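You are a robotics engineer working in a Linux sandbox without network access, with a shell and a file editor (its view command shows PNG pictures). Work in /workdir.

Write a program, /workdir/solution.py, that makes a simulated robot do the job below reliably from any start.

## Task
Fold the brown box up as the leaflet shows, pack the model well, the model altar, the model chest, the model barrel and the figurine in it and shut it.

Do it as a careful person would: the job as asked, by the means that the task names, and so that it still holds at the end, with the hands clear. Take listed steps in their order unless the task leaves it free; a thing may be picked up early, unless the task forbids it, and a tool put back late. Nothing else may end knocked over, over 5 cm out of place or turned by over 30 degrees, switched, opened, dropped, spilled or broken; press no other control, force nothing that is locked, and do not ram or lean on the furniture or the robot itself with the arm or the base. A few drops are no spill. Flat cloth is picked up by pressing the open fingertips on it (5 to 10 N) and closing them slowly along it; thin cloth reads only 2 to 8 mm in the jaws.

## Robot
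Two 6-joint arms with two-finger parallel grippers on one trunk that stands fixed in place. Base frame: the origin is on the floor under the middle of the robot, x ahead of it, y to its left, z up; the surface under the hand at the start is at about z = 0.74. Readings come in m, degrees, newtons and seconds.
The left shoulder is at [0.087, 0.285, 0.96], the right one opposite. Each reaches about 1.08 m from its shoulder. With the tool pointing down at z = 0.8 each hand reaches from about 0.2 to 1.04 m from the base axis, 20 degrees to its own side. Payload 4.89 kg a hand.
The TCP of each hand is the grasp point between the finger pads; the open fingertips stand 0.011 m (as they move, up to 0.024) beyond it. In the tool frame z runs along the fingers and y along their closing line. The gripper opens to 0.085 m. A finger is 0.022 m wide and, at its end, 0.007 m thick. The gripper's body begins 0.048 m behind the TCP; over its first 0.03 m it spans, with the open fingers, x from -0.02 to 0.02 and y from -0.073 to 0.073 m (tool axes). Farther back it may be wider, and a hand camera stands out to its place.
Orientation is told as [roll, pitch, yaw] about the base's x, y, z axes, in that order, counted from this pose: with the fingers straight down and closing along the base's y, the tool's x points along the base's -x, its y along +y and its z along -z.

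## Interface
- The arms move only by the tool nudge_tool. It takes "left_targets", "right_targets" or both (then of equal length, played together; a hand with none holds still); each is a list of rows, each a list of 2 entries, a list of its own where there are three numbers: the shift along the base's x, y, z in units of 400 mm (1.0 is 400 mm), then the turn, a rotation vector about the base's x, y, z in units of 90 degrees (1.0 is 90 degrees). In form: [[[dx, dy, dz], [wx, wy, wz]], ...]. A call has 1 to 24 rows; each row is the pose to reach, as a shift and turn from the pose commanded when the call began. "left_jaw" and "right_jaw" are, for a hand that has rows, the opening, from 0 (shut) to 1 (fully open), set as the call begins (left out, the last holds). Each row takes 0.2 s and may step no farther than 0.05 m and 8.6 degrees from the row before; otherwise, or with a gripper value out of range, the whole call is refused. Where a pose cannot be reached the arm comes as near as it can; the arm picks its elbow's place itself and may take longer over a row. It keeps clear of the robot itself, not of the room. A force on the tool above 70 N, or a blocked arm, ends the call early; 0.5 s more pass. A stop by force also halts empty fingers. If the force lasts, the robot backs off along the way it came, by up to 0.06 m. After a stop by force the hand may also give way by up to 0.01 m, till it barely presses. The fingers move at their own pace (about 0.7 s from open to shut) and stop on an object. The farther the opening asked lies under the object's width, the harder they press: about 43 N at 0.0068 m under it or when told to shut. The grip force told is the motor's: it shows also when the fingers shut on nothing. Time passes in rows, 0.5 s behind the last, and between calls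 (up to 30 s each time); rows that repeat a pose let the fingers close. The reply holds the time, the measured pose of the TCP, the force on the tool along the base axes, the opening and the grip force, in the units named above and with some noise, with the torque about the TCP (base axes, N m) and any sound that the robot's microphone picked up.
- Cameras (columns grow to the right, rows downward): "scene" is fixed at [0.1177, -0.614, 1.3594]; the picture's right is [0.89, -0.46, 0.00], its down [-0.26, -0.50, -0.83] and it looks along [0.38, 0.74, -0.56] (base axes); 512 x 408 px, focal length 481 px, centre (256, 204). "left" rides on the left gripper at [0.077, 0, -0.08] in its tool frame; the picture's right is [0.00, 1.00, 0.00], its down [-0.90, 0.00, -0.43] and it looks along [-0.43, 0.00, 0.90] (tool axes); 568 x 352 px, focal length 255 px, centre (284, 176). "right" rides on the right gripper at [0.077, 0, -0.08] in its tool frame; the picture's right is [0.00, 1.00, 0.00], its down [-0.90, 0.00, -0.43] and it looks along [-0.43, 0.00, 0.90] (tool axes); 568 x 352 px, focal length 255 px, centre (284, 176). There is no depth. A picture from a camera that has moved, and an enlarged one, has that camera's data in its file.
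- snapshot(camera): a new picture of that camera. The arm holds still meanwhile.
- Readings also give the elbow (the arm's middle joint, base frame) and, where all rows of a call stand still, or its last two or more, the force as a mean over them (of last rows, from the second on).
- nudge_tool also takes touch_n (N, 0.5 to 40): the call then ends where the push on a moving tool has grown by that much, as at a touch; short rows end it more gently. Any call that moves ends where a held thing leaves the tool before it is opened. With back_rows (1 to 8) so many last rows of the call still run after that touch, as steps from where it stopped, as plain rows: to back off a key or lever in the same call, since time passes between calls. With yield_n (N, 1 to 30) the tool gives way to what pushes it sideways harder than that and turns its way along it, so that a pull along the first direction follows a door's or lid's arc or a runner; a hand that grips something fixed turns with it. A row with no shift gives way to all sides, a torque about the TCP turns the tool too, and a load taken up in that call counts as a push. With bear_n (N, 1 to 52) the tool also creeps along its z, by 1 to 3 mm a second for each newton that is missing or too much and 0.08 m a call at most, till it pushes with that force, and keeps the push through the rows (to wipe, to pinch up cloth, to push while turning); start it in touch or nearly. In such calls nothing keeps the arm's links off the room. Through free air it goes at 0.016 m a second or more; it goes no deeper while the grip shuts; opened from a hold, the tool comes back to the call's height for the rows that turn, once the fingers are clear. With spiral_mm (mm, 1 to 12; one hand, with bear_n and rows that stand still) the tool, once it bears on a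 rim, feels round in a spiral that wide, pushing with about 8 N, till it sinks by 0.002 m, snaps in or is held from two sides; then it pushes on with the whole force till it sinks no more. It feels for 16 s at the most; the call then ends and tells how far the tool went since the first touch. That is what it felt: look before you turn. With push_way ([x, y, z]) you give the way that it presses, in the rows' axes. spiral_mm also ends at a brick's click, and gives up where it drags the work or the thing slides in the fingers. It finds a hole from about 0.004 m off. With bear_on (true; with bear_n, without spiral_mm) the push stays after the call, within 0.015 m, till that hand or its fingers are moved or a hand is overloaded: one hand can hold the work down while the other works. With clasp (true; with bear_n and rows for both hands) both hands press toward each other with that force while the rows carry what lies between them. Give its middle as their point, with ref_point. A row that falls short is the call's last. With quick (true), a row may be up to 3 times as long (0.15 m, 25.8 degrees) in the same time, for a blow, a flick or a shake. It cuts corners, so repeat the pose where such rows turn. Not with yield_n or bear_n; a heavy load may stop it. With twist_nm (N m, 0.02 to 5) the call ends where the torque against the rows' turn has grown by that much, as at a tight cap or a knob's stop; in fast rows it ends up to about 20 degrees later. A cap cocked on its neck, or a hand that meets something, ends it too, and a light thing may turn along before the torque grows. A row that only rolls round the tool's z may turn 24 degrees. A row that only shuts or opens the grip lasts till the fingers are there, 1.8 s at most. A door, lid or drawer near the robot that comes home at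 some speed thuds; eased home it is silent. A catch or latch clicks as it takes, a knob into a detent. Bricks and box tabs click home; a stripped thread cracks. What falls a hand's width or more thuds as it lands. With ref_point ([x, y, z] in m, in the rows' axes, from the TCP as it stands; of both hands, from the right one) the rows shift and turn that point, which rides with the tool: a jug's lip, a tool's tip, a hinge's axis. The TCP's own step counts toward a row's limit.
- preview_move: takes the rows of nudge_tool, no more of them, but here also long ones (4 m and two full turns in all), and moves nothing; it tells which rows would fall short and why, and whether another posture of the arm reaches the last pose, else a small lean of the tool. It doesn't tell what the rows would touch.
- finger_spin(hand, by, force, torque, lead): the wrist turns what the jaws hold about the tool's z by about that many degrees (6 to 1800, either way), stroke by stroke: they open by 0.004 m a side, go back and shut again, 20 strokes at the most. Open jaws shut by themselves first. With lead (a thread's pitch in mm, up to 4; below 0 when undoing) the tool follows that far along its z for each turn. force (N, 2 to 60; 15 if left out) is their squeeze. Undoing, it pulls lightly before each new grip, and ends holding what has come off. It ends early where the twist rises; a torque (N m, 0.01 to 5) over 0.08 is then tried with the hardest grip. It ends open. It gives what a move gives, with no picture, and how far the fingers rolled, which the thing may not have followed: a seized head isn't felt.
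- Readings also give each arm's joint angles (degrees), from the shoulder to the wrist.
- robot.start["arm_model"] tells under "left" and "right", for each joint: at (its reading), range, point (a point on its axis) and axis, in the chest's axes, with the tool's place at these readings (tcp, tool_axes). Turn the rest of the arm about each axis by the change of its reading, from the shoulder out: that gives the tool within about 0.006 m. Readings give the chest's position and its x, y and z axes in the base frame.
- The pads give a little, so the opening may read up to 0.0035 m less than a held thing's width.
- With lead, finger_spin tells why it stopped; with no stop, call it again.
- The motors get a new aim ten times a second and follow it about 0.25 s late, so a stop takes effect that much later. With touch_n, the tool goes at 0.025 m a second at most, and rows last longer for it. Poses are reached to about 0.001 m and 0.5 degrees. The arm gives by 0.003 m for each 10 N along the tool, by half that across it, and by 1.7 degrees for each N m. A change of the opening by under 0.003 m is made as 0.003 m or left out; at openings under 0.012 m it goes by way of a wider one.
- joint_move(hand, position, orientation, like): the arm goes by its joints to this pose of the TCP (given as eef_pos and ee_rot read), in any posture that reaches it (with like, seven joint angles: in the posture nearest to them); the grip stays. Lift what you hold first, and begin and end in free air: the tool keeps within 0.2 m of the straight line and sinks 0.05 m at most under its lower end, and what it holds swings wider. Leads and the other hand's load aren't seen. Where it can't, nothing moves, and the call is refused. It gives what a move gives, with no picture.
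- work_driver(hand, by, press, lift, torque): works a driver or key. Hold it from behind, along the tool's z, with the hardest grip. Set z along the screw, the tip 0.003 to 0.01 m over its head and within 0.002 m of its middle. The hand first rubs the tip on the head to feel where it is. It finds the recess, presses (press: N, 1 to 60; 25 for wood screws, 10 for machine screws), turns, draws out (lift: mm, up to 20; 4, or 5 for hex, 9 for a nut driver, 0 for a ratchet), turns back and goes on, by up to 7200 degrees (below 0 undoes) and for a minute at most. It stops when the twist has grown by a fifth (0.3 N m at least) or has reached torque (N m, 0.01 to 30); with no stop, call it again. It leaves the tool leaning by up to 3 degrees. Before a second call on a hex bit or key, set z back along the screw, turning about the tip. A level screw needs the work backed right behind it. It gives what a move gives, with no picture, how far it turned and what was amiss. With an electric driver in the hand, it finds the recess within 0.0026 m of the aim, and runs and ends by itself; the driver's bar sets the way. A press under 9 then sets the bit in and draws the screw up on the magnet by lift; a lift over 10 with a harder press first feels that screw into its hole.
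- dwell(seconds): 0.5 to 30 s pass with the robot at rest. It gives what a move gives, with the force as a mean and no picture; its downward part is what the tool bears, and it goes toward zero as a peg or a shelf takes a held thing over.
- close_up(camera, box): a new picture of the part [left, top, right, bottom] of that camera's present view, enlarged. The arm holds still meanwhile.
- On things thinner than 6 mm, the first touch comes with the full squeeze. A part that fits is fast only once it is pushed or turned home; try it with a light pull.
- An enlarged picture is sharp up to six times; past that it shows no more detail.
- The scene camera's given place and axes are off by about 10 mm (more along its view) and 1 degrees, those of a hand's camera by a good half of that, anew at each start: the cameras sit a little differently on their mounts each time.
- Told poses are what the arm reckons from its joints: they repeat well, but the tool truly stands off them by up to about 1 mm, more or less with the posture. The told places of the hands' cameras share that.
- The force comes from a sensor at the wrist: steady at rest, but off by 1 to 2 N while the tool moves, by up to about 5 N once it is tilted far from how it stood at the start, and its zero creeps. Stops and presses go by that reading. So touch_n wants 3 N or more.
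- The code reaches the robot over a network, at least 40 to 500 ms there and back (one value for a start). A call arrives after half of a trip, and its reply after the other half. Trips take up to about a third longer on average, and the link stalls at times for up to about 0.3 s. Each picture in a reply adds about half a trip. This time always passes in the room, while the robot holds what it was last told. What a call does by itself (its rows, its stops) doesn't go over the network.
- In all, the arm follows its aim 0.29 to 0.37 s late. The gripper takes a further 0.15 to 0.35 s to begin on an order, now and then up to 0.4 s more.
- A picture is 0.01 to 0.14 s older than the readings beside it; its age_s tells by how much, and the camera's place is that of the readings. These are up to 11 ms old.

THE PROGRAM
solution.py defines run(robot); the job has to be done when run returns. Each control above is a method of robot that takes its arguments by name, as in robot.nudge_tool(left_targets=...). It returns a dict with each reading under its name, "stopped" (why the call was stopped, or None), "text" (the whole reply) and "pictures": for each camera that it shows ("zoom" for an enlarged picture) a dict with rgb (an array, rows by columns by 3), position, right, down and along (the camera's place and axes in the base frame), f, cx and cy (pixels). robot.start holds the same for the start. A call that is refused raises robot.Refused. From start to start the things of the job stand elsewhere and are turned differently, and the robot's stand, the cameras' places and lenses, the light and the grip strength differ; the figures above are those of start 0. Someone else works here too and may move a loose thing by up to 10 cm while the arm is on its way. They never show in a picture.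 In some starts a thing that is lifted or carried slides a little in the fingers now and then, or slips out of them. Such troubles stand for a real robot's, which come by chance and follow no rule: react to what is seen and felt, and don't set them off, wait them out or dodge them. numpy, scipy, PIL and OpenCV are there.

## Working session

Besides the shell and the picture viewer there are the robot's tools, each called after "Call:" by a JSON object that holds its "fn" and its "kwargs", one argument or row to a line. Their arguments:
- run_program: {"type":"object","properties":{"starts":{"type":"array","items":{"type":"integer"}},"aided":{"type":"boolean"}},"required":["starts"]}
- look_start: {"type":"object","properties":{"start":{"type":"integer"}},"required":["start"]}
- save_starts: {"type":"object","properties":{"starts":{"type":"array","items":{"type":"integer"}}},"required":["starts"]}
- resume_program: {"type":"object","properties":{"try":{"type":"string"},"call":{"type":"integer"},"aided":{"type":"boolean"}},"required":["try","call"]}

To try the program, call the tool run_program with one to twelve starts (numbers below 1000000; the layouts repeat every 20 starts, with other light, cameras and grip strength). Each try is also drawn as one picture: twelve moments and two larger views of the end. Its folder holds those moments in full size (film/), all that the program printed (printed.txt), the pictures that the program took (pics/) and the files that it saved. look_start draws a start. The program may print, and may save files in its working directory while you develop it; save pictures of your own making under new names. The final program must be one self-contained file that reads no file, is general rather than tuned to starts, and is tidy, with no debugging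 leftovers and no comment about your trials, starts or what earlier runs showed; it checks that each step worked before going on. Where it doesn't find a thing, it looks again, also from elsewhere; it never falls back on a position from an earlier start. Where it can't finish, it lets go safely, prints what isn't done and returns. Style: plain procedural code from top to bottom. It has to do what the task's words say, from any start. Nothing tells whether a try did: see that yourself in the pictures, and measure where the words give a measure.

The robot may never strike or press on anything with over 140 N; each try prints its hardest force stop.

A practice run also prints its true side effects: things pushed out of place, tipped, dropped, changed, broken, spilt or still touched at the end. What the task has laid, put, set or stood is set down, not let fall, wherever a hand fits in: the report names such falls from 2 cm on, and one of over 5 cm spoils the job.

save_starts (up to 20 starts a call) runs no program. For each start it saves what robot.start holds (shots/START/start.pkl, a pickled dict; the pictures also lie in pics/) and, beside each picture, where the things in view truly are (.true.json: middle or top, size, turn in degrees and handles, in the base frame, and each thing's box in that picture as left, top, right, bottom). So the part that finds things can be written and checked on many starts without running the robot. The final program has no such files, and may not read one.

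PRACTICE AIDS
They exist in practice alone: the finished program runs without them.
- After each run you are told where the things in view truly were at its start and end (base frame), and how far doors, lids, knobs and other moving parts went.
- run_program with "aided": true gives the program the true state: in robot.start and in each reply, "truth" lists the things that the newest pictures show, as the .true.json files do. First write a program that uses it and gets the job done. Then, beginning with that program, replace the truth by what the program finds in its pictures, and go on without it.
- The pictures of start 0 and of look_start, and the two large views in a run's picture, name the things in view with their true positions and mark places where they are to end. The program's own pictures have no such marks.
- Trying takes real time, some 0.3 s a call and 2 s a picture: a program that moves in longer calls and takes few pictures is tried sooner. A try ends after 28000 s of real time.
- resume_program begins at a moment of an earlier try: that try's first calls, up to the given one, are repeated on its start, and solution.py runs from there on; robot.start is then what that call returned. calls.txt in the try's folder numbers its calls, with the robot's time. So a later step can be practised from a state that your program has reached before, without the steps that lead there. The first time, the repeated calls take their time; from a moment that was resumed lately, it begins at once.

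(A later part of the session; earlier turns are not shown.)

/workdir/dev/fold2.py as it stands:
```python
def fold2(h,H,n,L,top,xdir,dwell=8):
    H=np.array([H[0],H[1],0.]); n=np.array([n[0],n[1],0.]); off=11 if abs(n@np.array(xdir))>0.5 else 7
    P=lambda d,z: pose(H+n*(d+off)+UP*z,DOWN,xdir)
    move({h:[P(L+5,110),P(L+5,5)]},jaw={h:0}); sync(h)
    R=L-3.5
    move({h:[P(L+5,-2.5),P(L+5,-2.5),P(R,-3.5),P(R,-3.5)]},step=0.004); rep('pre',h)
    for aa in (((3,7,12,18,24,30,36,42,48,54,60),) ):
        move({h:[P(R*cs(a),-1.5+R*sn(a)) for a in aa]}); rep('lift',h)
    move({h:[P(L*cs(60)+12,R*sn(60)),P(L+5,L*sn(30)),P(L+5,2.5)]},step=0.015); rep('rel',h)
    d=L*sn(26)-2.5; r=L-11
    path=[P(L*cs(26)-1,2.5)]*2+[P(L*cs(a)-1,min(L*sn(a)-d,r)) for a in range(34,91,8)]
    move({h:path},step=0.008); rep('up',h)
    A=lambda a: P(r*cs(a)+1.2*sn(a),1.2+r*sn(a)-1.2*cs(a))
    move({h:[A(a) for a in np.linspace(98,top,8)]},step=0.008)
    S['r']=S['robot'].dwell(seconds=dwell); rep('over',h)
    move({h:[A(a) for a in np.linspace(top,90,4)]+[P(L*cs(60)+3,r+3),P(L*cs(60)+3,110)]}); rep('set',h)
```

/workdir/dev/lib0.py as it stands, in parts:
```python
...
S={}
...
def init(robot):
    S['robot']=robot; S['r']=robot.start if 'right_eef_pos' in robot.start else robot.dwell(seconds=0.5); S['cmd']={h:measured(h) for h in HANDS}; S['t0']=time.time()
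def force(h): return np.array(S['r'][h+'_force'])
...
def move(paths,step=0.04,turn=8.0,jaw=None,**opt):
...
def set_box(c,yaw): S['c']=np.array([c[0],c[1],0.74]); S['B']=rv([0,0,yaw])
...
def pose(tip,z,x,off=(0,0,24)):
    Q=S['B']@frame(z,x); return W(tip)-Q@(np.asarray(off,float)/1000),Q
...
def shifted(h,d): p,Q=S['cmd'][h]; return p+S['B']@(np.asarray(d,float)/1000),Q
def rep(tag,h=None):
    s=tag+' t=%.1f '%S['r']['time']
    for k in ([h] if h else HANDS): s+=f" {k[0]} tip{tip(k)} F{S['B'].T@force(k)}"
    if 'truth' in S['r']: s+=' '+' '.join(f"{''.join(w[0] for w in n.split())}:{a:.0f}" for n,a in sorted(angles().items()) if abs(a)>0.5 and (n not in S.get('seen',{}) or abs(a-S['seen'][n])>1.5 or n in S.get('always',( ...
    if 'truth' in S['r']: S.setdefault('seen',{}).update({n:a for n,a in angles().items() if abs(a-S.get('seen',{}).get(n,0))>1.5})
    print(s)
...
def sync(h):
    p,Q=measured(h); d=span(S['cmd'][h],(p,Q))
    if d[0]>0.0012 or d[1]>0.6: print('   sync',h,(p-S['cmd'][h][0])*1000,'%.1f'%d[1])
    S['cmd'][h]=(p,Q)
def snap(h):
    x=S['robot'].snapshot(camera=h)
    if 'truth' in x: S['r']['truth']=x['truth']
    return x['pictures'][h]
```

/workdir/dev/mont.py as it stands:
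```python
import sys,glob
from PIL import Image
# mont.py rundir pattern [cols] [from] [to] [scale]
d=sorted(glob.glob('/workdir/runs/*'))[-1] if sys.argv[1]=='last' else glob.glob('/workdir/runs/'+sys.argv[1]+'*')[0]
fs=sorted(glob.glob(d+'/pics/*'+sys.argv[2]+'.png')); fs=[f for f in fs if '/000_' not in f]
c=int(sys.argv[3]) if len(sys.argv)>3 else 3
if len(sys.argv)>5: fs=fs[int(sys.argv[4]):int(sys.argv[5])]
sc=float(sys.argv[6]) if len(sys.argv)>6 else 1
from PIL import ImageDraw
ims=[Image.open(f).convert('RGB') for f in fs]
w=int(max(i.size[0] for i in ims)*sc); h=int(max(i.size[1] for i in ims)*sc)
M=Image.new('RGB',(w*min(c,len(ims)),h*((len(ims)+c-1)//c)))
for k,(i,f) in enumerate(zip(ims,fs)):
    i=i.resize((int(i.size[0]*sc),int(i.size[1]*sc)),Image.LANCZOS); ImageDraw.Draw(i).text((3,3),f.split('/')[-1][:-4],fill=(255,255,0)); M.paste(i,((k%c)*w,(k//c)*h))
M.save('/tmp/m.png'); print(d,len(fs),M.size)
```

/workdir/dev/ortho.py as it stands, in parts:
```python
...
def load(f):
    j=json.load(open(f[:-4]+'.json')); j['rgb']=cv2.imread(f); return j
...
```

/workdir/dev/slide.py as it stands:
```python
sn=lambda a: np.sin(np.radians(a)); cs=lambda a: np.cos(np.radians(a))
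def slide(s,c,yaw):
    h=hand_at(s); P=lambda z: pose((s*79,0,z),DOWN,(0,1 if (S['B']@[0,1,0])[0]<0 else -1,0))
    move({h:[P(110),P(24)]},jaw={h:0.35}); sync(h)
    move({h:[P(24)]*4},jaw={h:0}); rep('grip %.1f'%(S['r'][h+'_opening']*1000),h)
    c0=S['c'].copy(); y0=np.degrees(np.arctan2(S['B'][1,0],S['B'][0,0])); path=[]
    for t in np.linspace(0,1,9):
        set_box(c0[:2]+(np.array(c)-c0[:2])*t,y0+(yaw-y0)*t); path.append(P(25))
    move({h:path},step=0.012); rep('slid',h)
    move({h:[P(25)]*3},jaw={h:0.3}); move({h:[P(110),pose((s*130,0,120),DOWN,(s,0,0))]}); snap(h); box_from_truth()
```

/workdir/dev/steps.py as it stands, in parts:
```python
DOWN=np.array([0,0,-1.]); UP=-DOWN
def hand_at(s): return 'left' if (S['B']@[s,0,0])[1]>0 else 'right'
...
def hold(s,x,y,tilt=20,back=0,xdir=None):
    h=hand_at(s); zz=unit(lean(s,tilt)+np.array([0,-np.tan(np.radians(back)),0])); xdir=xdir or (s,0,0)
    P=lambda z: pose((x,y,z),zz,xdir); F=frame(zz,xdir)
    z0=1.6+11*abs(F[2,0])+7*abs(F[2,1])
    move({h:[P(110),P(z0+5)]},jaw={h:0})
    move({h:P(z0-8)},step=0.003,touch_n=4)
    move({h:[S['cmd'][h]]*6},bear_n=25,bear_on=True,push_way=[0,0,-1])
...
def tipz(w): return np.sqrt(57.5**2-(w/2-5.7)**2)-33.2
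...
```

```bash
cd /workdir; python3 -c "
import json
for t in json.load(open('shots/4/pics/000_scene.true.json'))['things']:
    print(json.dumps(t)[:520])
" 2>&1 | head -40
```

```text
{"name": "brown box", "centre": [0.536, -0.048, 0.741], "size": [0.152, 0.121, 0.002], "yaw": -96.0, "tilt": 0, "foot_top_z": [0.74, 0.742], "box": [203, 226, 266, 282]}
{"name": "model well", "centre": [0.466, -0.22, 0.749], "size": [0.035, 0.035, 0.018], "yaw": 74.0, "tilt": 0, "foot_top_z": [0.74, 0.758], "box": [210, 308, 228, 327]}
{"name": "brown box inside", "top": [0.538, -0.048, 0.742], "size": [0.126, 0.086], "yaw": -96.0}
{"name": "model altar", "centre": [0.702, 0.112, 0.75], "size": [0.038, 0.023, 0.021], "yaw": -170.0, "tilt": 0, "foot_top_z": [0.74, 0.761]}
{"name": "model chest", "centre": [0.698, -0.25, 0.751], "size": [0.032, 0.022, 0.022], "yaw": -126.0, "tilt": 0, "foot_top_z": [0.74, 0.762], "box": [327, 294, 342, 314]}
{"name": "model barrel", "centre": [0.76, 0.11, 0.752], "size": [0.024, 0.024, 0.024], "yaw": 173.0, "tilt": 0, "foot_top_z": [0.74, 0.764], "box": [303, 183, 310, 195]}
{"name": "figurine", "centre": [0.67, 0.176, 0.753], "size": [0.023, 0.023, 0.026], "yaw": -166.0, "tilt": 0, "foot_top_z": [0.74, 0.766], "box": [259, 174, 265, 185]}
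{"name": "brown box left side", "centre": [0.547, 0.052, 0.741], "moves": "turns", "axis": [0.99, -0.1, 0.0], "pivot": [0.544, 0.028, 0.741], "now": -0.0, "shut_open": [90.0, 0.0], "box": [202, 213, 253, 232]}
{"name": "brown box left back ear", "centre": [0.631, 0.043, 0.741], "handles": [[0.65, 0.031, 0.741]], "moves": "turns", "axis": [-0.1, -0.99, 0.0], "pivot": [0.604, 0.046, 0.741], "now": 0.0, "shut_open": [90.0, 0.0], "box": [250, 212, 276, 226]}
{"name": "brown box left front ear", "centre": [0.46, 0.061, 0.741], "handles": [[0.437, 0.053, 0.741]], "moves": "turns", "axis": [0.1, 0.99, 0.0], "pivot": [0.489, 0.058, 0.741], "now": -0.0, "shut_open": [90.0, 0.0], "box": [177, 219, 204, 235]}
{"name": "crypt wall tile", "centre": [0.565, -0.385, 0.771], "size": [0.051, 0.051, 0.063], "yaw": -87.0, "tilt": 0, "foot_top_z": [0.74, 0.803], "box": [275, 345, 313, 396]}
{"name": "crypt corner tile", "centre": [0.65, -0.385, 0.777], "size": [0.051, 0.051, 0.074], "yaw": -86.0, "tilt": 0, "foot_top_z": [0.74, 0.814], "box": [318, 333, 359, 385]}
{"name": "brown box right back ear", "centre": [0.61, -0.157, 0.741], "handles": [[0.63, -0.155, 0.741]], "moves": "turns", "axis": [-0.1, -0.99, 0.0], "pivot": [0.583, -0.155, 0.741], "now": 0.0, "shut_open": [90.0, 0.0], "box": [265, 272, 293, 292]}
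{"name": "brown box left lid wing", "centre": [0.713, 0.024, 0.741], "handles": [[0.726, 0.038, 0.741]], "moves": "turns", "axis": [0.99, -0.1, 0.0], "pivot": [0.709, 0.006, 0.741], "now": 0.0, "shut_open": [90.0, 0.0], "box": [278, 209, 320, 225]}
{"name": "brown box right side", "centre": [0.526, -0.148, 0.741], "moves": "turns", "axis": [-0.99, 0.1, 0.0], "pivot": [0.528, -0.124, 0.741], "now": -0.0, "shut_open": [90.0, 0.0], "box": [211, 275, 269, 300]}
{"name": "brown box right lid wing", "centre": [0.695, -0.155, 0.741], "handles": [[0.705, -0.172, 0.741]], "moves": "turns", "axis": [-0.99, 0.1, 0.0], "pivot": [0.694, -0.137, 0.741], "now": 0.0, "shut_open": [90.0, 0.0], "box": [291, 264, 336, 282]}
```

View /tmp/m.png

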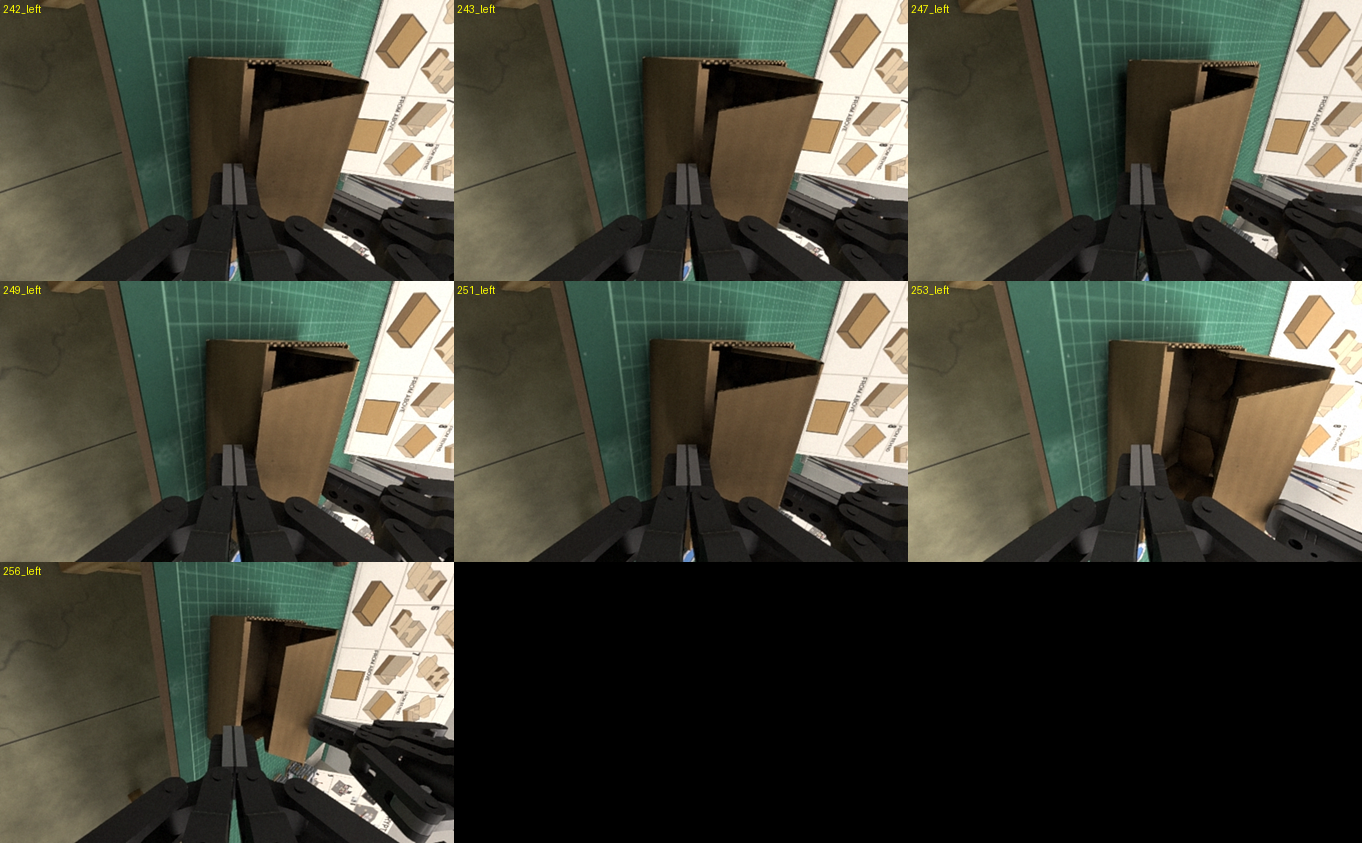

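```bash
cd /workdir; cat > dev/e13.py <<'EOF'
def lidpt(bw,ld,r,n=0):
    a=bw+ld
    return np.array([60.6+48.4*cs(bw)+r*cs(a)-n*sn(a),1.2+48.4*sn(bw)+r*sn(a)+n*cs(a)])
def away(s,y=0):
    h=hand_at(s); move({h:[shifted(h,(0,0,25))]*2}); sync(h); move({h:[shifted(h,(s*20,0,80)),pose((s*150,y,130),DOWN,(s,0,0))]})
def back(s=1):
    h=hand_at(s); hold(-s,-s*25,-12)
    def G(a,up=0):
        t=a-32; y,z=lidpt(a,0,58,20); z_=np.array([0,sn(t),-cs(t)])
        return pose(np.array([s*72.2,y,z])-z_*up,z_,(0,-cs(t),-sn(t)))
    move({h:[G(0,90),G(0)]},jaw={h:0.3}); move({h:[G(0)]*4},jaw={h:0}); rep('grip %.1f'%(S['r'][h+'_opening']*1000),h)
    move({h:[G(a) for a in np.arange(5,51,5)]}); snap(hand_at(-s)); rep('lift',h)
    move({h:[G(a) for a in np.arange(55,91,5)]}); rep('lift',h)
    S['r']=S['robot'].dwell(seconds=8); snap(hand_at(-s)); rep('held',h)
    move({h:[G(a) for a in (85,78,70,62,54)]}); rep('lower',h)
    move({h:[G(54)]*3},jaw={h:0.3}); move({h:G(54,70)}); snap(h); rep('free',h)
    move({h:pose((s*20,150,220),DOWN,(s,0,0))},jaw={h:0}); snap(h); rep('free',h)
    away(-s)
def P0(s): return pose((s*20,200,200),DOWN,(s,0,0))
def shut(s=1):
    h=hand_at(s); g=hand_at(-s)
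    R=lambda d: pose((-s*10,-61.4-1.5-d,50.5-1.5+d),(0,sn(45),-cs(45)),(-s,0,0))
    move({g:[R(50),R(0)]}); rep('ridge',g); move({h:P0(s)})
    P=lambda y,z: pose((s*20,y+7,z),DOWN,(s,0,0))
    move({h:[P(193,100)]+[P(*(lidpt(a,3,112.6,-0.8)-(0,22))) for a in np.arange(45,86,8)]},step=0.03); rep('up',h)
    for seq in ((8,16,24,32),(40,48),(54,60),(66,70),(75,),(80,),(85,),(90,),(92,)):
        move({h:[P(*lidpt(89,a,85,-1.2)) for a in seq]},step=0.004)
        rep('lid',h)
        if seq[0] in (40,66,75): snap(g)
        if np.linalg.norm(force(h))>12: return
        if seq[0]==75: move({g:R(15)})
    snap(g)
    for hold_s in (0,1,3):
        move({h:P(-25,49)},step=0.005)
        for k in range(hold_s): S['r']=S['robot'].dwell(seconds=30)
        rep('held',h)
        for z in (52,56,62,70):
            move({h:[P(-25,z)]*2}); snap(g); rep('rel',h)
    move({h:P(-25,130)}); S['r']=S['robot'].dwell(seconds=10); snap(g); rep('end',h)
def run(robot):
    init(robot); S['r']=dict(S['r']); 
    set_box((0.5003,-0.052),-90); snap('left')
    S['always']=('back wall','lid','lid flap')
    back(); shut()
EOF
cat dev/lib0.py dev/steps.py dev/slide.py dev/fold2.py dev/e13.py > solution.py
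```

```text
(no output)
```

Call:
{"fn": "resume_program", "kwargs": {
  "try": "028_start4",
  "call": 165,
  "aided": true
}}

```text
start 4: the program ran to its end; ended at 650 s after 70 calls; force stops 0; side effects: none; picture: runs/029_start4/film.png
truly, at the start (base frame, m): brown box middle [0.536, -0.048, 0.741], turned -96.0 degrees; model well middle [0.466, -0.22, 0.749], turned 74.0 degrees; brown box inside top [0.538, -0.048, 0.742], turned -96.0 degrees; model altar middle [0.702, 0.112, 0.75], turned -170.0 degrees; model chest middle [0.698, -0.25, 0.751], turned -126.0 degrees; model barrel middle [0.76, 0.11, 0.752], turned 173.0 degrees; figurine middle [0.67, 0.176, 0.753], turned -166.0 degrees; brown box left side middle [0.547, 0.052, 0.741], turned to -0.0 degrees (shut 90.0, open 0.0); brown box left back ear middle [0.631, 0.043, 0.741], turned to 0.0 degrees (shut 90.0, open 0.0); brown box left front ear middle [0.46, 0.061, 0.741], turned to -0.0 degrees (shut 90.0, open 0.0); crypt wall tile middle [0.565, -0.385, 0.771], turned -87.0 degrees; crypt corner tile middle [0.65, -0.385, 0.777], turned -86.0 degrees; brown box right back ear middle [0.61, -0.157, 0.741], turned to 0.0 degrees (shut 90.0, open 0.0); brown box left lid wing middle [0.713, 0.024, 0.741], turned to 0.0 degrees (shut 90.0, open 0.0); brown box right side middle [0.526, -0.148, 0.741], turned to -0.0 degrees (shut 90.0, open 0.0); brown box right lid wing middle [0.695, -0.155, 0.741], turned to 0.0 degrees (shut 90.0, open 0.0)
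truly, at the end (base frame, m): brown box middle [0.497, -0.054, 0.741], turned -92.0 degrees; model well middle [0.466, -0.22, 0.749], turned 74.0 degrees; brown box inside top [0.499, -0.054, 0.742], turned -92.0 degrees; model altar middle [0.702, 0.112, 0.75], turned -170.0 degrees; model chest middle [0.698, -0.25, 0.751], turned -126.0 degrees; model barrel middle [0.76, 0.11, 0.752], turned 173.0 degrees; figurine middle [0.67, 0.176, 0.753], turned -166.0 degrees; brown box wall top middle [0.439, -0.051, 0.79], turned to 80.5 degrees (shut 90.0, open 0.0); brown box lid flap middle [0.54, -0.056, 0.878], turned to 101.7 degrees (shut 90.0, open 0.0); brown box front wall middle [0.437, -0.051, 0.766], turned to 89.5 degrees (shut 90.0, open 0.0); brown box inner wall middle [0.443, -0.052, 0.767], turned to 98.6 degrees (shut 90.0, open 0.0); brown box right front ear middle [0.438, -0.099, 0.766], turned to 89.6 degrees (shut 90.0, open 0.0); brown box right lid wing middle [0.552, -0.129, 0.831], turned to 88.9 degrees (shut 90.0, open 0.0); brown box lid middle [0.573, -0.057, 0.833], turned to 55.1 degrees (shut 90.0, open 0.0); brown box left side middle [0.5, 0.023, 0.766], turned to 89.1 degrees (shut 90.0, open 0.0); brown box left lid wing middle [0.558, 0.017, 0.831], turned to 87.8 degrees (shut 90.0, open 0.0)
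truly, parts that move: brown box left side turns from 90 (shut) to 0 (open) degrees: -0 at the start, -0 to 89.1 on the way, 89.1 at the end; brown box left back ear turns from 90 (shut) to 0 (open) degrees: 0 at the start, 0 to 89.5 on the way, 87.8 at the end; brown box left front ear turns from 90 (shut) to 0 (open) degrees: -0 at the start, -0 to 89.7 on the way, 89.7 at the end; brown box right back ear turns from 90 (shut) to 0 (open) degrees: 0 at the start, 0 to 88 on the way, 88 at the end; brown box left lid wing turns from 90 (shut) to 0 (open) degrees: 0 at the start, 0 to 151.3 on the way, 87.8 at the end; brown box right side turns from 90 (shut) to 0 (open) degrees: -0 at the start, -0 to 89.6 on the way, 89.1 at the end; brown box right lid wing turns from 90 (shut) to 0 (open) degrees: 0 at the start, 0 to 150.4 on the way, 88.9 at the end; brown box right front ear turns from 90 (shut) to 0 (open) degrees: 89.6 at the start, 89.6 to 89.8 on the way, 89.6 at the end
ip 2.3 t=437.6  r tip[ 73.5 166.6  22. ] F[ 1.   1.2 -0.6] fw:90 iw:100 lbe:88 ls:89 lf:102 rfe:90 rlw:90 wt:79
lift t=440.5  r tip[ 72.5 113.5  95.5] F[-0.1  0.2 -3.3] lfe:90 l:-1 lf:102
lift t=443.3  r tip[ 74.1  42.  107. ] F[ 2.7  3.6 -5.5] bw:89 lbe:90
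held t=452.1  r tip[ 73.7  41.4 107. ] F[ 2.2  1.7 -5.4] bw:89
lower t=454.3  r tip[ 72.5 106.2  99.8] F[-0.1 -1.2 -2.1] lbe:88 l:-3 lf:102
free t=457.5  r tip[ 72.3  80.2 164.1] F[-0.6 -0.5 -0.7] bw:44 rbe:88 rs:89
free t=461.1  r tip[ 20.2 149.7 220.2] F[-0.2 -0.3 -0.7] bw:44
   sync left [ -0.4   0.3 -10.2] 0.2
ridge t=467.3  l tip[ -9.8 -63.1  49.9] F[-1.6 -0.2  1.5] lf:102
up t=471.4  r tip[ 20.2  76.4 139.7] F[ 0.   1.  -0.4] llw:86 l:5 lf:102
lid t=475.1  r tip[ 20.3  25.5 123. ] F[0.1 1.1 0.1] l:29 lf:102
lid t=477.1  r tip[ 20.5   7.3 108.5] F[0.1 1.  0.2] l:44 lf:102
lid t=480.4  r tip[19.9 -3.9 94.8] F[0.1 1.4 0.4] l:57 lf:102
lid t=482.2  r tip[ 19.7 -11.   81.8] F[-0.9  0.2  0.7] l:67 lf:102
lid t=483.9  r tip[ 19.7 -13.8  75.2] F[0.1 0.6 0.6] l:72 lf:102
lid t=486.5  r tip[ 20.1 -15.2  68.3] F[-0.1  0.   0.5] bw:90 l:77 lf:102
lid t=487.8  r tip[ 19.9 -16.5  60.7] F[-0.4 -0.1  0.5] bw:90 l:82 lf:102
lid t=489.0  r tip[ 19.6 -17.4  52.6] F[-0.5  0.1  0.5] bw:90 l:88 lf:102
lid t=490.1  r tip[ 19.6 -17.4  50.1] F[-0.2 -0.1  1.4] bw:90 l:90 lf:102
held t=491.5  r tip[ 20.3 -18.5  50.3] F[-0.4  0.5  0.3] bw:90 l:90 lf:102
rel t=492.8  r tip[ 20.2 -18.5  52.5] F[-0.3  0.5 -0.3] bw:90 l:88 lf:102
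rel t=494.4  r tip[ 20.3 -18.5  56.7] F[-0.2  0.4  0. ] bw:90 l:85 lf:102
rel t=496.0  r tip[ 20.2 -18.5  63. ] F[ 0.   0.3 -0.3] bw:90 l:81 lf:102
rel t=497.6  r tip[ 20.4 -18.6  70.8] F[-0.3  0.4 -0.7] llw:88 l:78 lf:102
held t=530.6  r tip[ 20.1 -18.6  50.6] F[-0.1  0.   0.5] bw:88 l:93 lf:102
rel t=531.9  r tip[ 20.2 -18.6  52.6] F[-0.1  0.2  0.3] bw:88 l:91 lf:102
rel t=533.5  r tip[ 20.3 -18.7  57. ] F[-0.2  0.1 -0.1] bw:88 l:88 lf:102
rel t=535.1  r tip[ 20.1 -18.7  62.7] F[ 0.   0.3 -0.6] bw:87 l:85 lf:102
rel t=536.8  r tip[ 20.1 -18.6  70.8] F[-0.3  0.4 -0.8] l:80 lf:102
held t=631.2  r tip[ 20.  -19.   50.2] F[-0.1  0.3  0.6] bw:88 l:93 lf:102
rel t=632.5  r tip[ 20.  -18.7  52.5] F[0.  0.7 0.1] bw:87 l:92 lf:102
rel t=634.1  r tip[ 20.1 -19.   56.9] F[ 0.   0.2 -0.1] bw:87 l:88 lf:102
rel t=635.7  r tip[ 20.  -18.9  62.6] F[-0.4  0.7 -0.6] bw:87 l:85 lf:102
rel t=637.3  r tip[ 20.1 -19.   70.6] F[ 0.1  0.3 -0.7] l:80 lf:102
end t=649.7  r tip[ 20.4 -19.4 130.7] F[-0.1  0.1 -0.6] l:55 lf:102
```

```bash
cd /workdir
cat > dev/e14.py <<'EOF'
def lidpt(bw,ld,r,n=0):
    a=bw+ld
    return np.array([60.6+48.4*cs(bw)+r*cs(a)-n*sn(a),1.2+48.4*sn(bw)+r*sn(a)+n*cs(a)])
def away(s,y=0):
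    h=hand_at(s); move({h:[shifted(h,(0,0,25))]*2}); sync(h); move({h:[shifted(h,(s*20,0,80)),pose((s*150,y,130),DOWN,(s,0,0))]})
def back(s=1):
    h=hand_at(s); hold(-s,-s*25,-12)
    def G(a,up=0):
        t=a-32; y,z=lidpt(a,0,58,20); z_=np.array([0,sn(t),-cs(t)])
        return pose(np.array([s*72.2,y,z])-z_*up,z_,(0,-cs(t),-sn(t)))
    move({h:[G(0,90),G(0)]},jaw={h:0.3}); move({h:[G(0)]*4},jaw={h:0}); rep('grip %.1f'%(S['r'][h+'_opening']*1000),h)
    move({h:[G(a) for a in np.arange(5,89,6.9)]}); rep('lift',h)
    S['r']=S['robot'].dwell(seconds=8); snap(hand_at(-s)); rep('held',h)
    move({h:[G(a) for a in (85,78,70,62,54)]}); rep('lower',h)
    move({h:[G(54)]*3},jaw={h:0.3}); move({h:G(54,70)})
    move({h:pose((s*20,150,220),DOWN,(s,0,0))},jaw={h:0}); snap(h); rep('free',h)
    away(-s)
def shut(s=1):
    h=hand_at(s); g=hand_at(-s); w=80
    B=lambda y,z: pose((0,y,z),(0,sn(45),-cs(45)),(-s,0,0))
    R=lambda d: B(-61.8-1.0-d,50.5-1.0+d)
    def A(p,t,outer):
        u=np.array([cs(t),-sn(t)]); c=np.array(p)+u*(w/2+7*outer)
        return pose((0,c[0],c[1]),(0,-sn(t),-cs(t)),(s,0,0),off=(0,0,tipz(w)))
    def L(a,r,t): return A(lidpt(89.5,a,r,-1.2),t,90-a>t)
    def K(a):
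        t=np.arange(0,45,0.05); z=40+w*sn(t); y=62.3-w*cs(t); d=(y-60.6)*sn(90+a)-(z-49.6)*cs(90+a)-1.2
        k=np.argmin(abs(d)); return A((y[k],z[k]),t[k],0)
    move({g:[R(50),R(0)],h:[A((190,200),0,1),A((190,200),0,1)]},jaw={h:w/85,g:0}); rep('ridge',g)
    move({h:[A((190,100),0,1)]+[A(lidpt(a,3,112.6,-1.2)-(0,22),0,1) for a in np.arange(45,86,8)]},step=0.03); rep('up %.1f'%(S['r'][h+'_opening']*1000),h)
    move({h:[L(a,r,t) for a,r,t in ((8,88,4),(16,85,10),(24,82,16),(32,80,22),(40,78,27),(48,76,30),(56,75,31))]},step=0.008); snap(g); rep('lid',h)
    move({h:[K(62),K(62)]},step=0.004); snap(g); rep('lid',h)
    move({g:[R(20),B(-92,78),B(-82,78)]},step=0.008); snap(g); rep('left',g)
    move({h:[K(65),K(65)]},step=0.004); snap(g); rep('lid',h)
    E=lambda y,z: B(y-5,z-5)
    for y,z in ((-72,78),(-64,73),(-58,70),(-53,68),(-49.5,68)):
        move({g:E(y,z)},step=0.003); rep('flap')
    snap(g)
    for a,y,z in ((68,-50,66),(71,-50.5,64),(74,-51.5,63)):
        move({h:K(a),g:E(y,z)},step=0.003,turn=2); rep('in')
    snap(g); move({g:E(-75,75)},step=0.006); snap(g); rep('off')
    for a in (78,83,87,90,92):
        move({h:K(a)},step=0.003,turn=2); rep('home',h)
        if np.linalg.norm(force(h))>14: break
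    snap(g); S['r']=S['robot'].dwell(seconds=8)
    move({h:K(80)},turn=2); snap(g); rep('rel',h)
    move({h:shifted(h,(0,4,60))},step=0.01); snap(g); rep('rel',h)
    move({g:R(60)}); S['r']=S['robot'].dwell(seconds=30); snap(g); snap(h); rep('end',h)
def run(robot):
    init(robot); S['r']=dict(S['r']); 
    set_box((0.5003,-0.052),-90); snap('left')
    hold(-1,-22,140,10,-20,(0,-1,0)); fold2('right',(20,221.6),(0,1),40.5,100,(1,0,0))
    h='left'; move({h:[shifted(h,(0,0,25))]*2}); sync(h); move({h:pose((-130,140,120),DOWN,(-1,0,0))}); snap('left')
    S['always']=('back wall','lid','lid flap')
    back(); shut()
EOF
cat dev/lib0.py dev/steps.py dev/slide.py dev/fold2.py dev/e14.py > solution.py
```

```text
(no output)
```

Call:
{"fn": "resume_program", "kwargs": {
  "try": "028_start4",
  "call": 152,
  "aided": true
}}

```text
start 4: the program ran to its end; ended at 551 s after 67 calls; force stops 1, the hardest at 73 N; side effects: none; picture: runs/030_start4/film.png
truly, at the start (base frame, m): brown box middle [0.536, -0.048, 0.741], turned -96.0 degrees; model well middle [0.466, -0.22, 0.749], turned 74.0 degrees; brown box inside top [0.538, -0.048, 0.742], turned -96.0 degrees; model altar middle [0.702, 0.112, 0.75], turned -170.0 degrees; model chest middle [0.698, -0.25, 0.751], turned -126.0 degrees; model barrel middle [0.76, 0.11, 0.752], turned 173.0 degrees; figurine middle [0.67, 0.176, 0.753], turned -166.0 degrees; brown box left side middle [0.547, 0.052, 0.741], turned to -0.0 degrees (shut 90.0, open 0.0); brown box left back ear middle [0.631, 0.043, 0.741], turned to 0.0 degrees (shut 90.0, open 0.0); brown box left front ear middle [0.46, 0.061, 0.741], turned to -0.0 degrees (shut 90.0, open 0.0); crypt wall tile middle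 [0.565, -0.385, 0.771], turned -87.0 degrees; crypt corner tile middle [0.65, -0.385, 0.777], turned -86.0 degrees; brown box right back ear middle [0.61, -0.157, 0.741], turned to 0.0 degrees (shut 90.0, open 0.0); brown box left lid wing middle [0.713, 0.024, 0.741], turned to 0.0 degrees (shut 90.0, open 0.0); brown box right side middle [0.526, -0.148, 0.741], turned to -0.0 degrees (shut 90.0, open 0.0); brown box right lid wing middle [0.695, -0.155, 0.741], turned to 0.0 degrees (shut 90.0, open 0.0)
truly, at the end (base frame, m): brown box middle [0.467, -0.052, 0.741], turned -89.0 degrees; model well middle [0.466, -0.22, 0.749], turned 74.0 degrees; brown box inside top [0.468, -0.052, 0.742], turned -89.0 degrees; model altar middle [0.702, 0.112, 0.75], turned -170.0 degrees; model chest middle [0.698, -0.25, 0.751], turned -126.0 degrees; model barrel middle [0.76, 0.11, 0.752], turned 173.0 degrees; brown box lid middle [0.511, -0.052, 0.787], turned to 125.1 degrees (shut 90.0, open 0.0); brown box wall top middle [0.409, -0.053, 0.791], turned to 73.2 degrees (shut 90.0, open 0.0); brown box back wall middle [0.546, -0.051, 0.756], turned to 38.2 degrees (shut 90.0, open 0.0); brown box front wall middle [0.406, -0.053, 0.766], turned to 89.7 degrees (shut 90.0, open 0.0); brown box inner wall middle [0.412, -0.052, 0.767], turned to 105.7 degrees (shut 90.0, open 0.0); brown box lid flap middle [0.446, -0.052, 0.788], turned to 70.2 degrees (shut 90.0, open 0.0); brown box right lid wing middle [0.504, -0.118, 0.772], turned to 109.0 degrees (shut 90.0, open 0.0); brown box left lid wing middle [0.503, 0.015, 0.772], turned to 109.1 degrees (shut 90.0, open 0.0); brown box right front ear middle [0.409, -0.1, 0.766], turned to 90.0 degrees (shut 90.0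, open 0.0); brown box right back ear middle [0.498, -0.125, 0.765], turned to 172.0 degrees (shut 90.0, open 0.0)
truly, parts that move: brown box left side turns from 90 (shut) to 0 (open) degrees: -0 at the start, -0 to 88.7 on the way, 88.7 at the end; brown box left back ear turns from 90 (shut) to 0 (open) degrees: 0 at the start, 0 to 89.3 on the way, 87.8 at the end; brown box left front ear turns from 90 (shut) to 0 (open) degrees: -0 at the start, -0 to 90.6 on the way, 90 at the end; brown box right back ear turns from 90 (shut) to 0 (open) degrees: 0 at the start, 0 to 172 on the way, 172 at the end; brown box left lid wing turns from 90 (shut) to 0 (open) degrees: 0 at the start, 0 to 151.3 on the way, 109.1 at the end; brown box right side turns from 90 (shut) to 0 (open) degrees: -0 at the start, -0 to 89.6 on the way, 88.7 at the end; brown box right lid wing turns from 90 (shut) to 0 (open) degrees: 0 at the start, 0 to 150.4 on the way, 109 at the end; brown box right front ear turns from 90 (shut) to 0 (open) degrees: 89.6 at the start, 89.6 to 90.6 on the way, 90 at the end
-0.7] bw:42
   sync left [  0.3   0.1 -10.9] 0.2
ridge t=466.3  l tip[ -0.  -63.2  50. ] F[-1.4  0.1  1.3] lf:61
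up 82.0 t=469.2  r tip[ -0.3 118.2 129.9] F[0.3 1.1 4. ] llw:86 l:37 lf:69 rlw:89
lid t=473.6  r tip[-1.4 48.1 84.1] F[ 2.3 17.8 60.9] bw:32 iw:97 l:80 lf:126 rlw:98 wt:82
   >> ['stopped in row 4 (right hand): the force on the tool passed its limit at 73 N (the readings are from after the']
lid t=475.4  r tip[-1.6 52.1 89.1] F[-1.1  7.5 14.9] bw:31 llw:88 l:81 lf:89
left t=478.3  l tip[ -0.1 -83.7  79. ] F[-1.7  0.   1.1] bw:30 llw:90 l:82 lf:91
lid t=482.2  r tip[ 0.4 19.5 46.6] F[-1.4  1.7  2.7] bw:48 llw:106 l:105 lf:70 rlw:107
flap t=484.1  l tip[ -0.5 -77.8  73.5] F[-2.2  0.2  1.2] r tip[ 0.4 19.9 46.5] F[-0.9  1.3  2.7] bw:48 l:105 lf:70
flap t=485.7  l tip[ -0.5 -69.8  68.4] F[-1.2  0.4  1.2] r tip[ 0.4 19.9 46.5] F[-0.9  1.6  2.7] bw:47 l:105 lf:70
flap t=487.2  l tip[  0.1 -64.5  66.3] F[-1.4  0.1  1.3] r tip[ 0.4 19.9 46.4] F[-1.   1.7  2.5] bw:47 l:105 lf:71
flap t=488.5  l tip[  0.4 -59.4  64.4] F[-0.9 -0.6  1.2] r tip[ 0.3 19.9 46.3] F[-0.9  2.3  2.3] bw:46 l:106 lf:79
flap t=489.7  l tip[ -0.1 -55.9  63.2] F[-1.5 -0.6  1.4] r tip[ 0.3 20.  46.4] F[-0.9  2.4  2.5] bw:45 l:107 lf:84
in t=491.3  l tip[ -0.1 -56.5  61.5] F[-1.2 -0.1  1.6] r tip[ 0.5 19.2 44.2] F[-1.1  2.6  2.6] bw:44 l:110 lf:81
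in t=492.6  l tip[ -0.1 -57.   59.3] F[-1.   0.1  1.1] r tip[ 0.1 19.1 42.6] F[0.2 2.2 2.3] bw:43 llw:102 l:114 lf:76
in t=493.9  l tip[ -0.5 -57.9  58.3] F[-1.  0.  1.] r tip[ 0.2 18.2 40.9] F[-1.8  1.4  2. ] bw:42 llw:100 l:117 lf:70
off t=496.1  l tip[ -0.3 -81.6  70.6] F[-1.  -0.3  1.3] r tip[ 0.4 18.1 40.9] F[-0.8  1.1  2.2] bw:41 l:118 lf:70 rlw:100
home t=497.7  r tip[ 0.4 17.7 38.6] F[0.  1.7 4.3] bw:41 llw:103 l:120 lf:70 rlw:103
home t=499.1  r tip[ 0.2 17.8 36.8] F[0.5 1.8 6.6] bw:41 llw:110 l:123 lf:70 rlw:110
   >> ['stopped in row 2 (right hand): the held thing left the tool; the commanded pose is now the measured one']
home t=500.9  r tip[-0.1 17.7 37.2] F[-0.3  1.6  3.7] bw:41 llw:117 l:124 lf:70 rlw:117
home t=502.3  r tip[-0.2 21.1 38.1] F[ 0.5 -0.7 13. ] bw:41 l:125 lf:70
home t=503.4  r tip[-0.3 21.3 38.2] F[ 1.2 -2.2 15.9] bw:41 iw:100 llw:119 l:125 lf:70 rlw:119 wt:80
rel t=514.6  r tip[ 0.6 20.8 40. ] F[-0.7  0.5 -1. ] bw:38 iw:106 llw:113 l:126 lf:70 rlw:113 wt:73
rel t=517.3  r tip[ 0.4 24.3 99.7] F[-0.3  0.6 -0.8] bw:38 l:125 lf:70 rlw:109
end t=549.6  r tip[ 0.3 24.9 99.7] F[-0.5  0.7 -0.5] bw:38 llw:109 l:125 lf:70
```

```bash
cd /workdir; head -18 runs/030_start4/printed.txt | cut -c1-200; tail -48 runs/030_start4/calls.txt | head -22; python3 dev/mont.py last left 3 2 8 0.8
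```

```text
pre t=398.9  r tip[ 19.6 269.9   0. ] F[-1.3  8.6  5.3] lbe:88 llw:90 ls:89 rbe:88 rlw:89 rs:89
lift t=401.9  r tip[ 19.8 250.3  34. ] F[-0.1  6.9  4.6] lf:58
rel t=403.9  r tip[ 20.  274.8   2.6] F[-0.1  0.3 -0.4] lf:26
up t=407.0  r tip[ 19.6 228.4  26. ] F[ 0.1  1.9 -0.2] lf:104
over t=418.2  r tip[ 20.  226.3  30.4] F[-0.3  1.6 -0.8] lf:105
set t=420.4  r tip[ 19.6 251.9 109.5] F[-0.2  0.3 -1.3] lf:62
   sync left [ -0.4   0.6 -12. ] 0.4
grip 2.3 t=438.5  r tip[ 72.6 169.4  21. ] F[ 1.7  1.9 -0.8] fw:90 iw:100 lf:61 rfe:90 wt:79
lift t=441.9  r tip[ 72.5  46.9 108.3] F[1.7 0.3 0. ] bw:87 lbe:89 l:2 lf:61 rlw:91
held t=450.7  r tip[ 72.5  46.7 108.2] F[1.6 1.  0.3] bw:87 lfe:90 l:2
lower t=452.9  r tip[ 72.3 108.1  99.1] F[ 2.  -0.4  1.1] l:5 lf:61
free t=459.2  r tip[ 19.4 151.4 219.3] F[-0.2  0.  -0.7] bw:42
   sync left [  0.3   0.1 -10.9] 0.2
ridge t=466.3  l tip[ -0.  -63.2  50. ] F[-1.4  0.1  1.3] lf:61
up 82.0 t=469.2  r tip[ -0.3 118.2 129.9] F[0.3 1.1 4. ] llw:86 l:37 lf:69 rlw:89
lid t=473.6  r tip[-1.4 48.1 84.1] F[ 2.3 17.8 60.9] bw:32 iw:97 l:80 lf:126 rlw:98 wt:82
   >> ['stopped in row 4 (right hand): the force on the tool passed its limit at 73 N (the readings are from after the']
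lid t=475.4  r tip[-1.6 52.1 89.1] F[-1.1  7.5 14.9] bw:31 llw:88 l:81 lf:89
172 438.5 s nudge_tool
173 441.9 s nudge_tool
174 450.7 s dwell
175 450.9 s snapshot
176 452.9 s nudge_tool
177 454.7 s nudge_tool
178 456.0 s nudge_tool
179 459.2 s nudge_tool
180 459.5 s snapshot
181 460.9 s nudge_tool
182 463.0 s nudge_tool
183 466.3 s nudge_tool
184 469.2 s nudge_tool
185 473.6 s nudge_tool
186 473.9 s snapshot
187 475.4 s nudge_tool
188 475.7 s snapshot
189 478.3 s nudge_tool
190 478.5 s snapshot
191 482.2 s nudge_tool
192 482.4 s snapshot
193 484.1 s nudge_tool
/workdir/runs/030_start4 6 (1362, 562)
```

View /tmp/m.png

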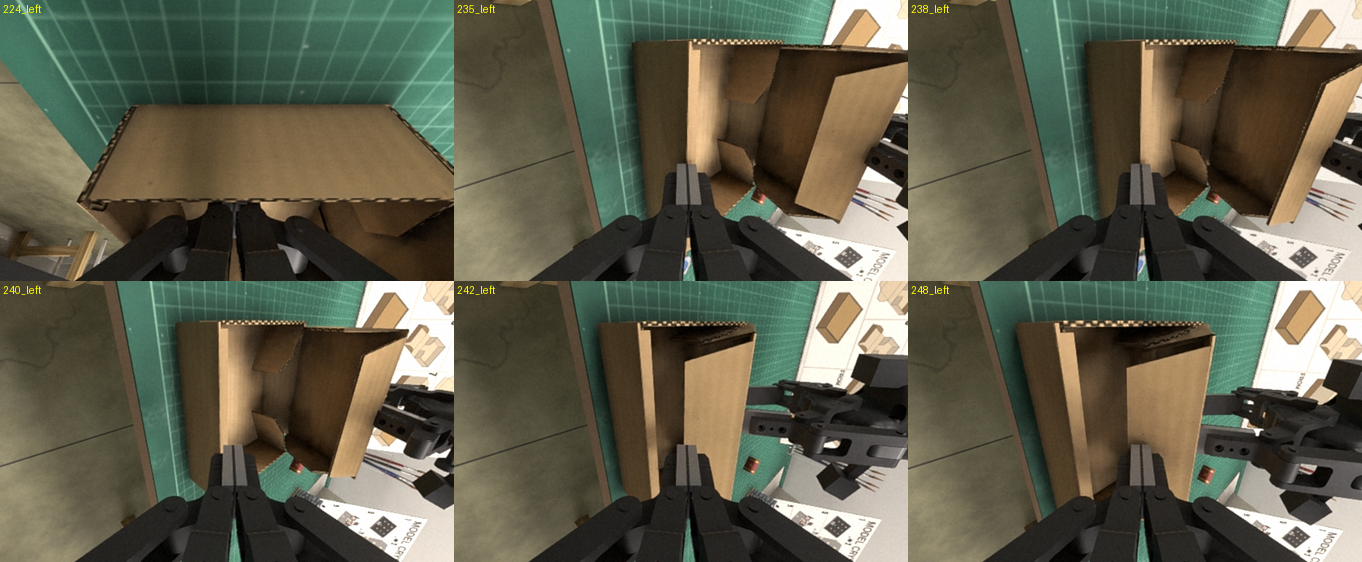

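```bash
cd /workdir; python3 - <<'EOF'
s=open('dev/e14.py').read()
a=s.index("    move({g:[R(50),R(0)]"); b=s.index("    move({h:[K(62),K(62)]}")
s=s[:a]+'''    move({g:[R(50),R(0)],h:[A((245,195),32,1),A((245,195),32,1)]},jaw={h:w/85,g:0}); rep('ridge',g)
    move({h:[A((186,100),32,1)]+[A(lidpt(a,2,92,-1.2),32,1) for a in np.arange(45,70,8)]},step=0.03); snap(g); rep('up %.1f'%(S['r'][h+'_opening']*1000),h)
    move({h:[A(lidpt(a,2,92,-1.2),32,1) for a in (77,85)]},step=0.03); snap(g); rep('up %.1f'%(S['r'][h+'_opening']*1000),h)
    if np.linalg.norm(force(h))>3: return
    for seq in (((4,90),(10,88),(16,85),(24,82),(32,80)),((40,78),(48,76),(56,75))):
        move({h:[L(a,r,32) for a,r in seq]},step=0.008); snap(g); rep('lid',h)
        if np.linalg.norm(force(h))>5: return
'''+s[b:]
a=s.index("    hold(-1,-22,140")
s=s[:a]+"    S['always']=('back wall','lid','lid flap'); shut()\n"
open('dev/e14.py','w').write(s)
EOF
cat dev/lib0.py dev/steps.py dev/slide.py dev/fold2.py dev/e14.py > solution.py
```

```text
(no output)
```

Call:
{"fn": "resume_program", "kwargs": {
  "try": "030_start4",
  "call": 182,
  "aided": true
}}

```text
start 4: the program ran to its end; ended at 551 s after 43 calls; force stops 0; side effects: post box on the floor; picture: runs/031_start4/film.png
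truly, at the start (base frame, m): brown box middle [0.536, -0.048, 0.741], turned -96.0 degrees; model well middle [0.466, -0.22, 0.749], turned 74.0 degrees; brown box inside top [0.538, -0.048, 0.742], turned -96.0 degrees; model altar middle [0.702, 0.112, 0.75], turned -170.0 degrees; model chest middle [0.698, -0.25, 0.751], turned -126.0 degrees; model barrel middle [0.76, 0.11, 0.752], turned 173.0 degrees; figurine middle [0.67, 0.176, 0.753], turned -166.0 degrees; brown box left side middle [0.547, 0.052, 0.741], turned to -0.0 degrees (shut 90.0, open 0.0); brown box left back ear middle [0.631, 0.043, 0.741], turned to 0.0 degrees (shut 90.0, open 0.0); brown box left front ear middle [0.46, 0.061, 0.741], turned to -0.0 degrees (shut 90.0, open 0.0); crypt wall tile middle [0.565, -0.385, 0.771], turned -87.0 degrees; crypt corner tile middle [0.65, -0.385, 0.777], turned -86.0 degrees; brown box right back ear middle [0.61, -0.157, 0.741], turned to 0.0 degrees (shut 90.0, open 0.0); brown box left lid wing middle [0.713, 0.024, 0.741], turned to 0.0 degrees (shut 90.0, open 0.0); brown box right side middle [0.526, -0.148, 0.741], turned to -0.0 degrees (shut 90.0, open 0.0); brown box right lid wing middle [0.695, -0.155, 0.741], turned to 0.0 degrees (shut 90.0, open 0.0)
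truly, at the end (base frame, m): brown box middle [0.651, -0.059, 0.001], turned 44.0 degrees; model well middle [0.466, -0.22, 0.749], turned 74.0 degrees; brown box inside top [0.65, -0.058, 0.002], turned 44.0 degrees; model altar middle [0.702, 0.112, 0.75], turned -170.0 degrees; model chest middle [0.698, -0.25, 0.751], turned -126.0 degrees; model barrel middle [0.76, 0.11, 0.752], turned 173.0 degrees; figurine middle [0.67, 0.176, 0.753], turned -166.0 degrees; crypt wall tile middle [0.565, -0.385, 0.771], turned -87.0 degrees; crypt corner tile middle [0.65, -0.385, 0.777], turned -86.0 degrees; crypt corner tile middle [0.735, -0.385, 0.777], turned -84.0 degrees; model plank door middle [0.565, -0.475, 0.769], turned -90.0 degrees; door holder middle [0.565, -0.475, 0.751], turned -90.0 degrees
truly, parts that move: brown box left side turns from 90 (shut) to 0 (open) degrees: -0 at the start, -0 to 88.7 on the way, 88.7 at the end; brown box left back ear turns from 90 (shut) to 0 (open) degrees: 0 at the start, 0 to 89.3 on the way, 87.3 at the end; brown box left front ear turns from 90 (shut) to 0 (open) degrees: -0 at the start, -0 to 89.6 on the way, 89.6 at the end; brown box right back ear turns from 90 (shut) to 0 (open) degrees: 0 at the start, 0 to 88.1 on the way, 87.6 at the end; brown box left lid wing turns from 90 (shut) to 0 (open) degrees: 0 at the start, 0 to 89.9 on the way, 86 at the end; brown box right side turns from 90 (shut) to 0 (open) degrees: -0 at the start, -0 to 88.7 on the way, 88.7 at the end; brown box right lid wing turns from 90 (shut) to 0 (open) degrees: 0 at the start, 0 to 90.9 on the way, 89.2 at the end; brown box lid turns from 90 (shut) to 0 (open) degrees: 0.1 at the start, -4 to 5.4 on the way, -3.7 at the end
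   >> ['right hand out of reach, approached as far as the arm can: row 5 (row 5: joint 3 at its end (1 is at the shoul']
ridge t=465.4  l tip[-25.2 -94.2 103.5] F[-1.7 -0.1  0.5] fw:90 iw:100 llw:86 ls:89 lf:61 rlw:89 rs:89 wt:79
up 80.0 t=467.9  r tip[  4.8 116.1 109.3] F[-0.8  0.6 -0.8] lfe:90 l:1 lf:62
up 80.0 t=469.7  r tip[  4.8  77.8 118.1] F[-0.6  0.8 -0.4] lbe:87 l:1 lf:62
lid t=472.9  r tip[ 4.5 27.2 95.3] F[-0.9  0.9 -0.2] bw:33 l:-4 lf:48 rbe:88
lid t=475.5  r tip[ 4.5  6.9 69.4] F[-0.7  0.8 -0.6] bw:33 l:-4 lf:48
lid t=477.5  r tip[ 4.9 -3.7 64.2] F[-0.7  0.9 -1. ] bw:33 l:-4 lf:48
   >> ['heard: thud']
left t=480.4  l tip[ -24.9 -112.5  131.4] F[-0.8 -0.4  1.2] 
lid t=482.0  r tip[ 4.3 -4.9 62.6] F[-0.5  0.8 -0.9] 
flap t=483.8  l tip[ -24.4 -107.7  126.8] F[-1.6  0.4  1. ] r tip[ 4.4 -4.8 62.6] F[-0.4  0.8 -0.8] 
flap t=485.5  l tip[ -24.5 -100.   121.5] F[-1.5  0.1  0.8] r tip[ 4.4 -4.9 62.7] F[-0.3  0.6 -0.8] 
flap t=487.0  l tip[-25.2 -93.8 118.5] F[-1.6  0.3  1.2] r tip[ 4.4 -4.9 62.6] F[-0.3  0.7 -0.7] 
flap t=488.2  l tip[-25.  -88.8 116.7] F[-1.4 -0.2  0.6] r tip[ 4.3 -4.9 62.6] F[-0.3  0.7 -0.9] 
flap t=489.5  l tip[-24.9 -85.4 116.5] F[-1.5 -0.3  0.7] r tip[ 4.4 -4.9 62.6] F[-0.5  0.9 -0.8] 
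in t=491.3  l tip[-24.9 -85.4 114.4] F[-1.1  0.2  1.1] r tip[ 5.1 -5.4 60.3] F[-0.6  0.9 -0.3] 
in t=493.4  l tip[-25.3 -86.4 112.4] F[-1.   0.3  0.9] r tip[ 4.3 -6.2 59. ] F[-0.3  0.9 -0.5] 
in t=494.6  l tip[-25.3 -87.3 111.5] F[-1.1  0.3  1.2] r tip[ 5.  -7.  56.9] F[-0.5  0.8 -0.6] 
off t=496.9  l tip[ -25.  -111.   123.8] F[-1.2  0.4  1. ] r tip[ 5.  -7.2 56.9] F[-0.4  0.5 -0.8] 
home t=498.5  r tip[ 4.6 -7.2 54.4] F[-0.3  0.5 -0.5] 
home t=500.0  r tip[ 4.6 -7.  51.2] F[-0.5  0.3 -0.2] 
home t=501.2  r tip[ 4.6 -6.1 48.7] F[-0.4  0.3 -0.2] 
home t=502.5  r tip[ 4.6 -6.  46.9] F[-0.2  0.  -0.6] 
home t=503.5  r tip[ 4.8 -5.8 45.1] F[-0.2  0.4 -0.5] 
rel t=514.7  r tip[ 5.5 -7.2 53.4] F[-0.6  0.5 -0.7] 
rel t=517.4  r tip[  4.6  -2.9 113. ] F[-0.4  0.6 -1. ] 
end t=549.8  r tip[  4.5  -3.  112.9] F[-0.4  0.5 -0.8]
```

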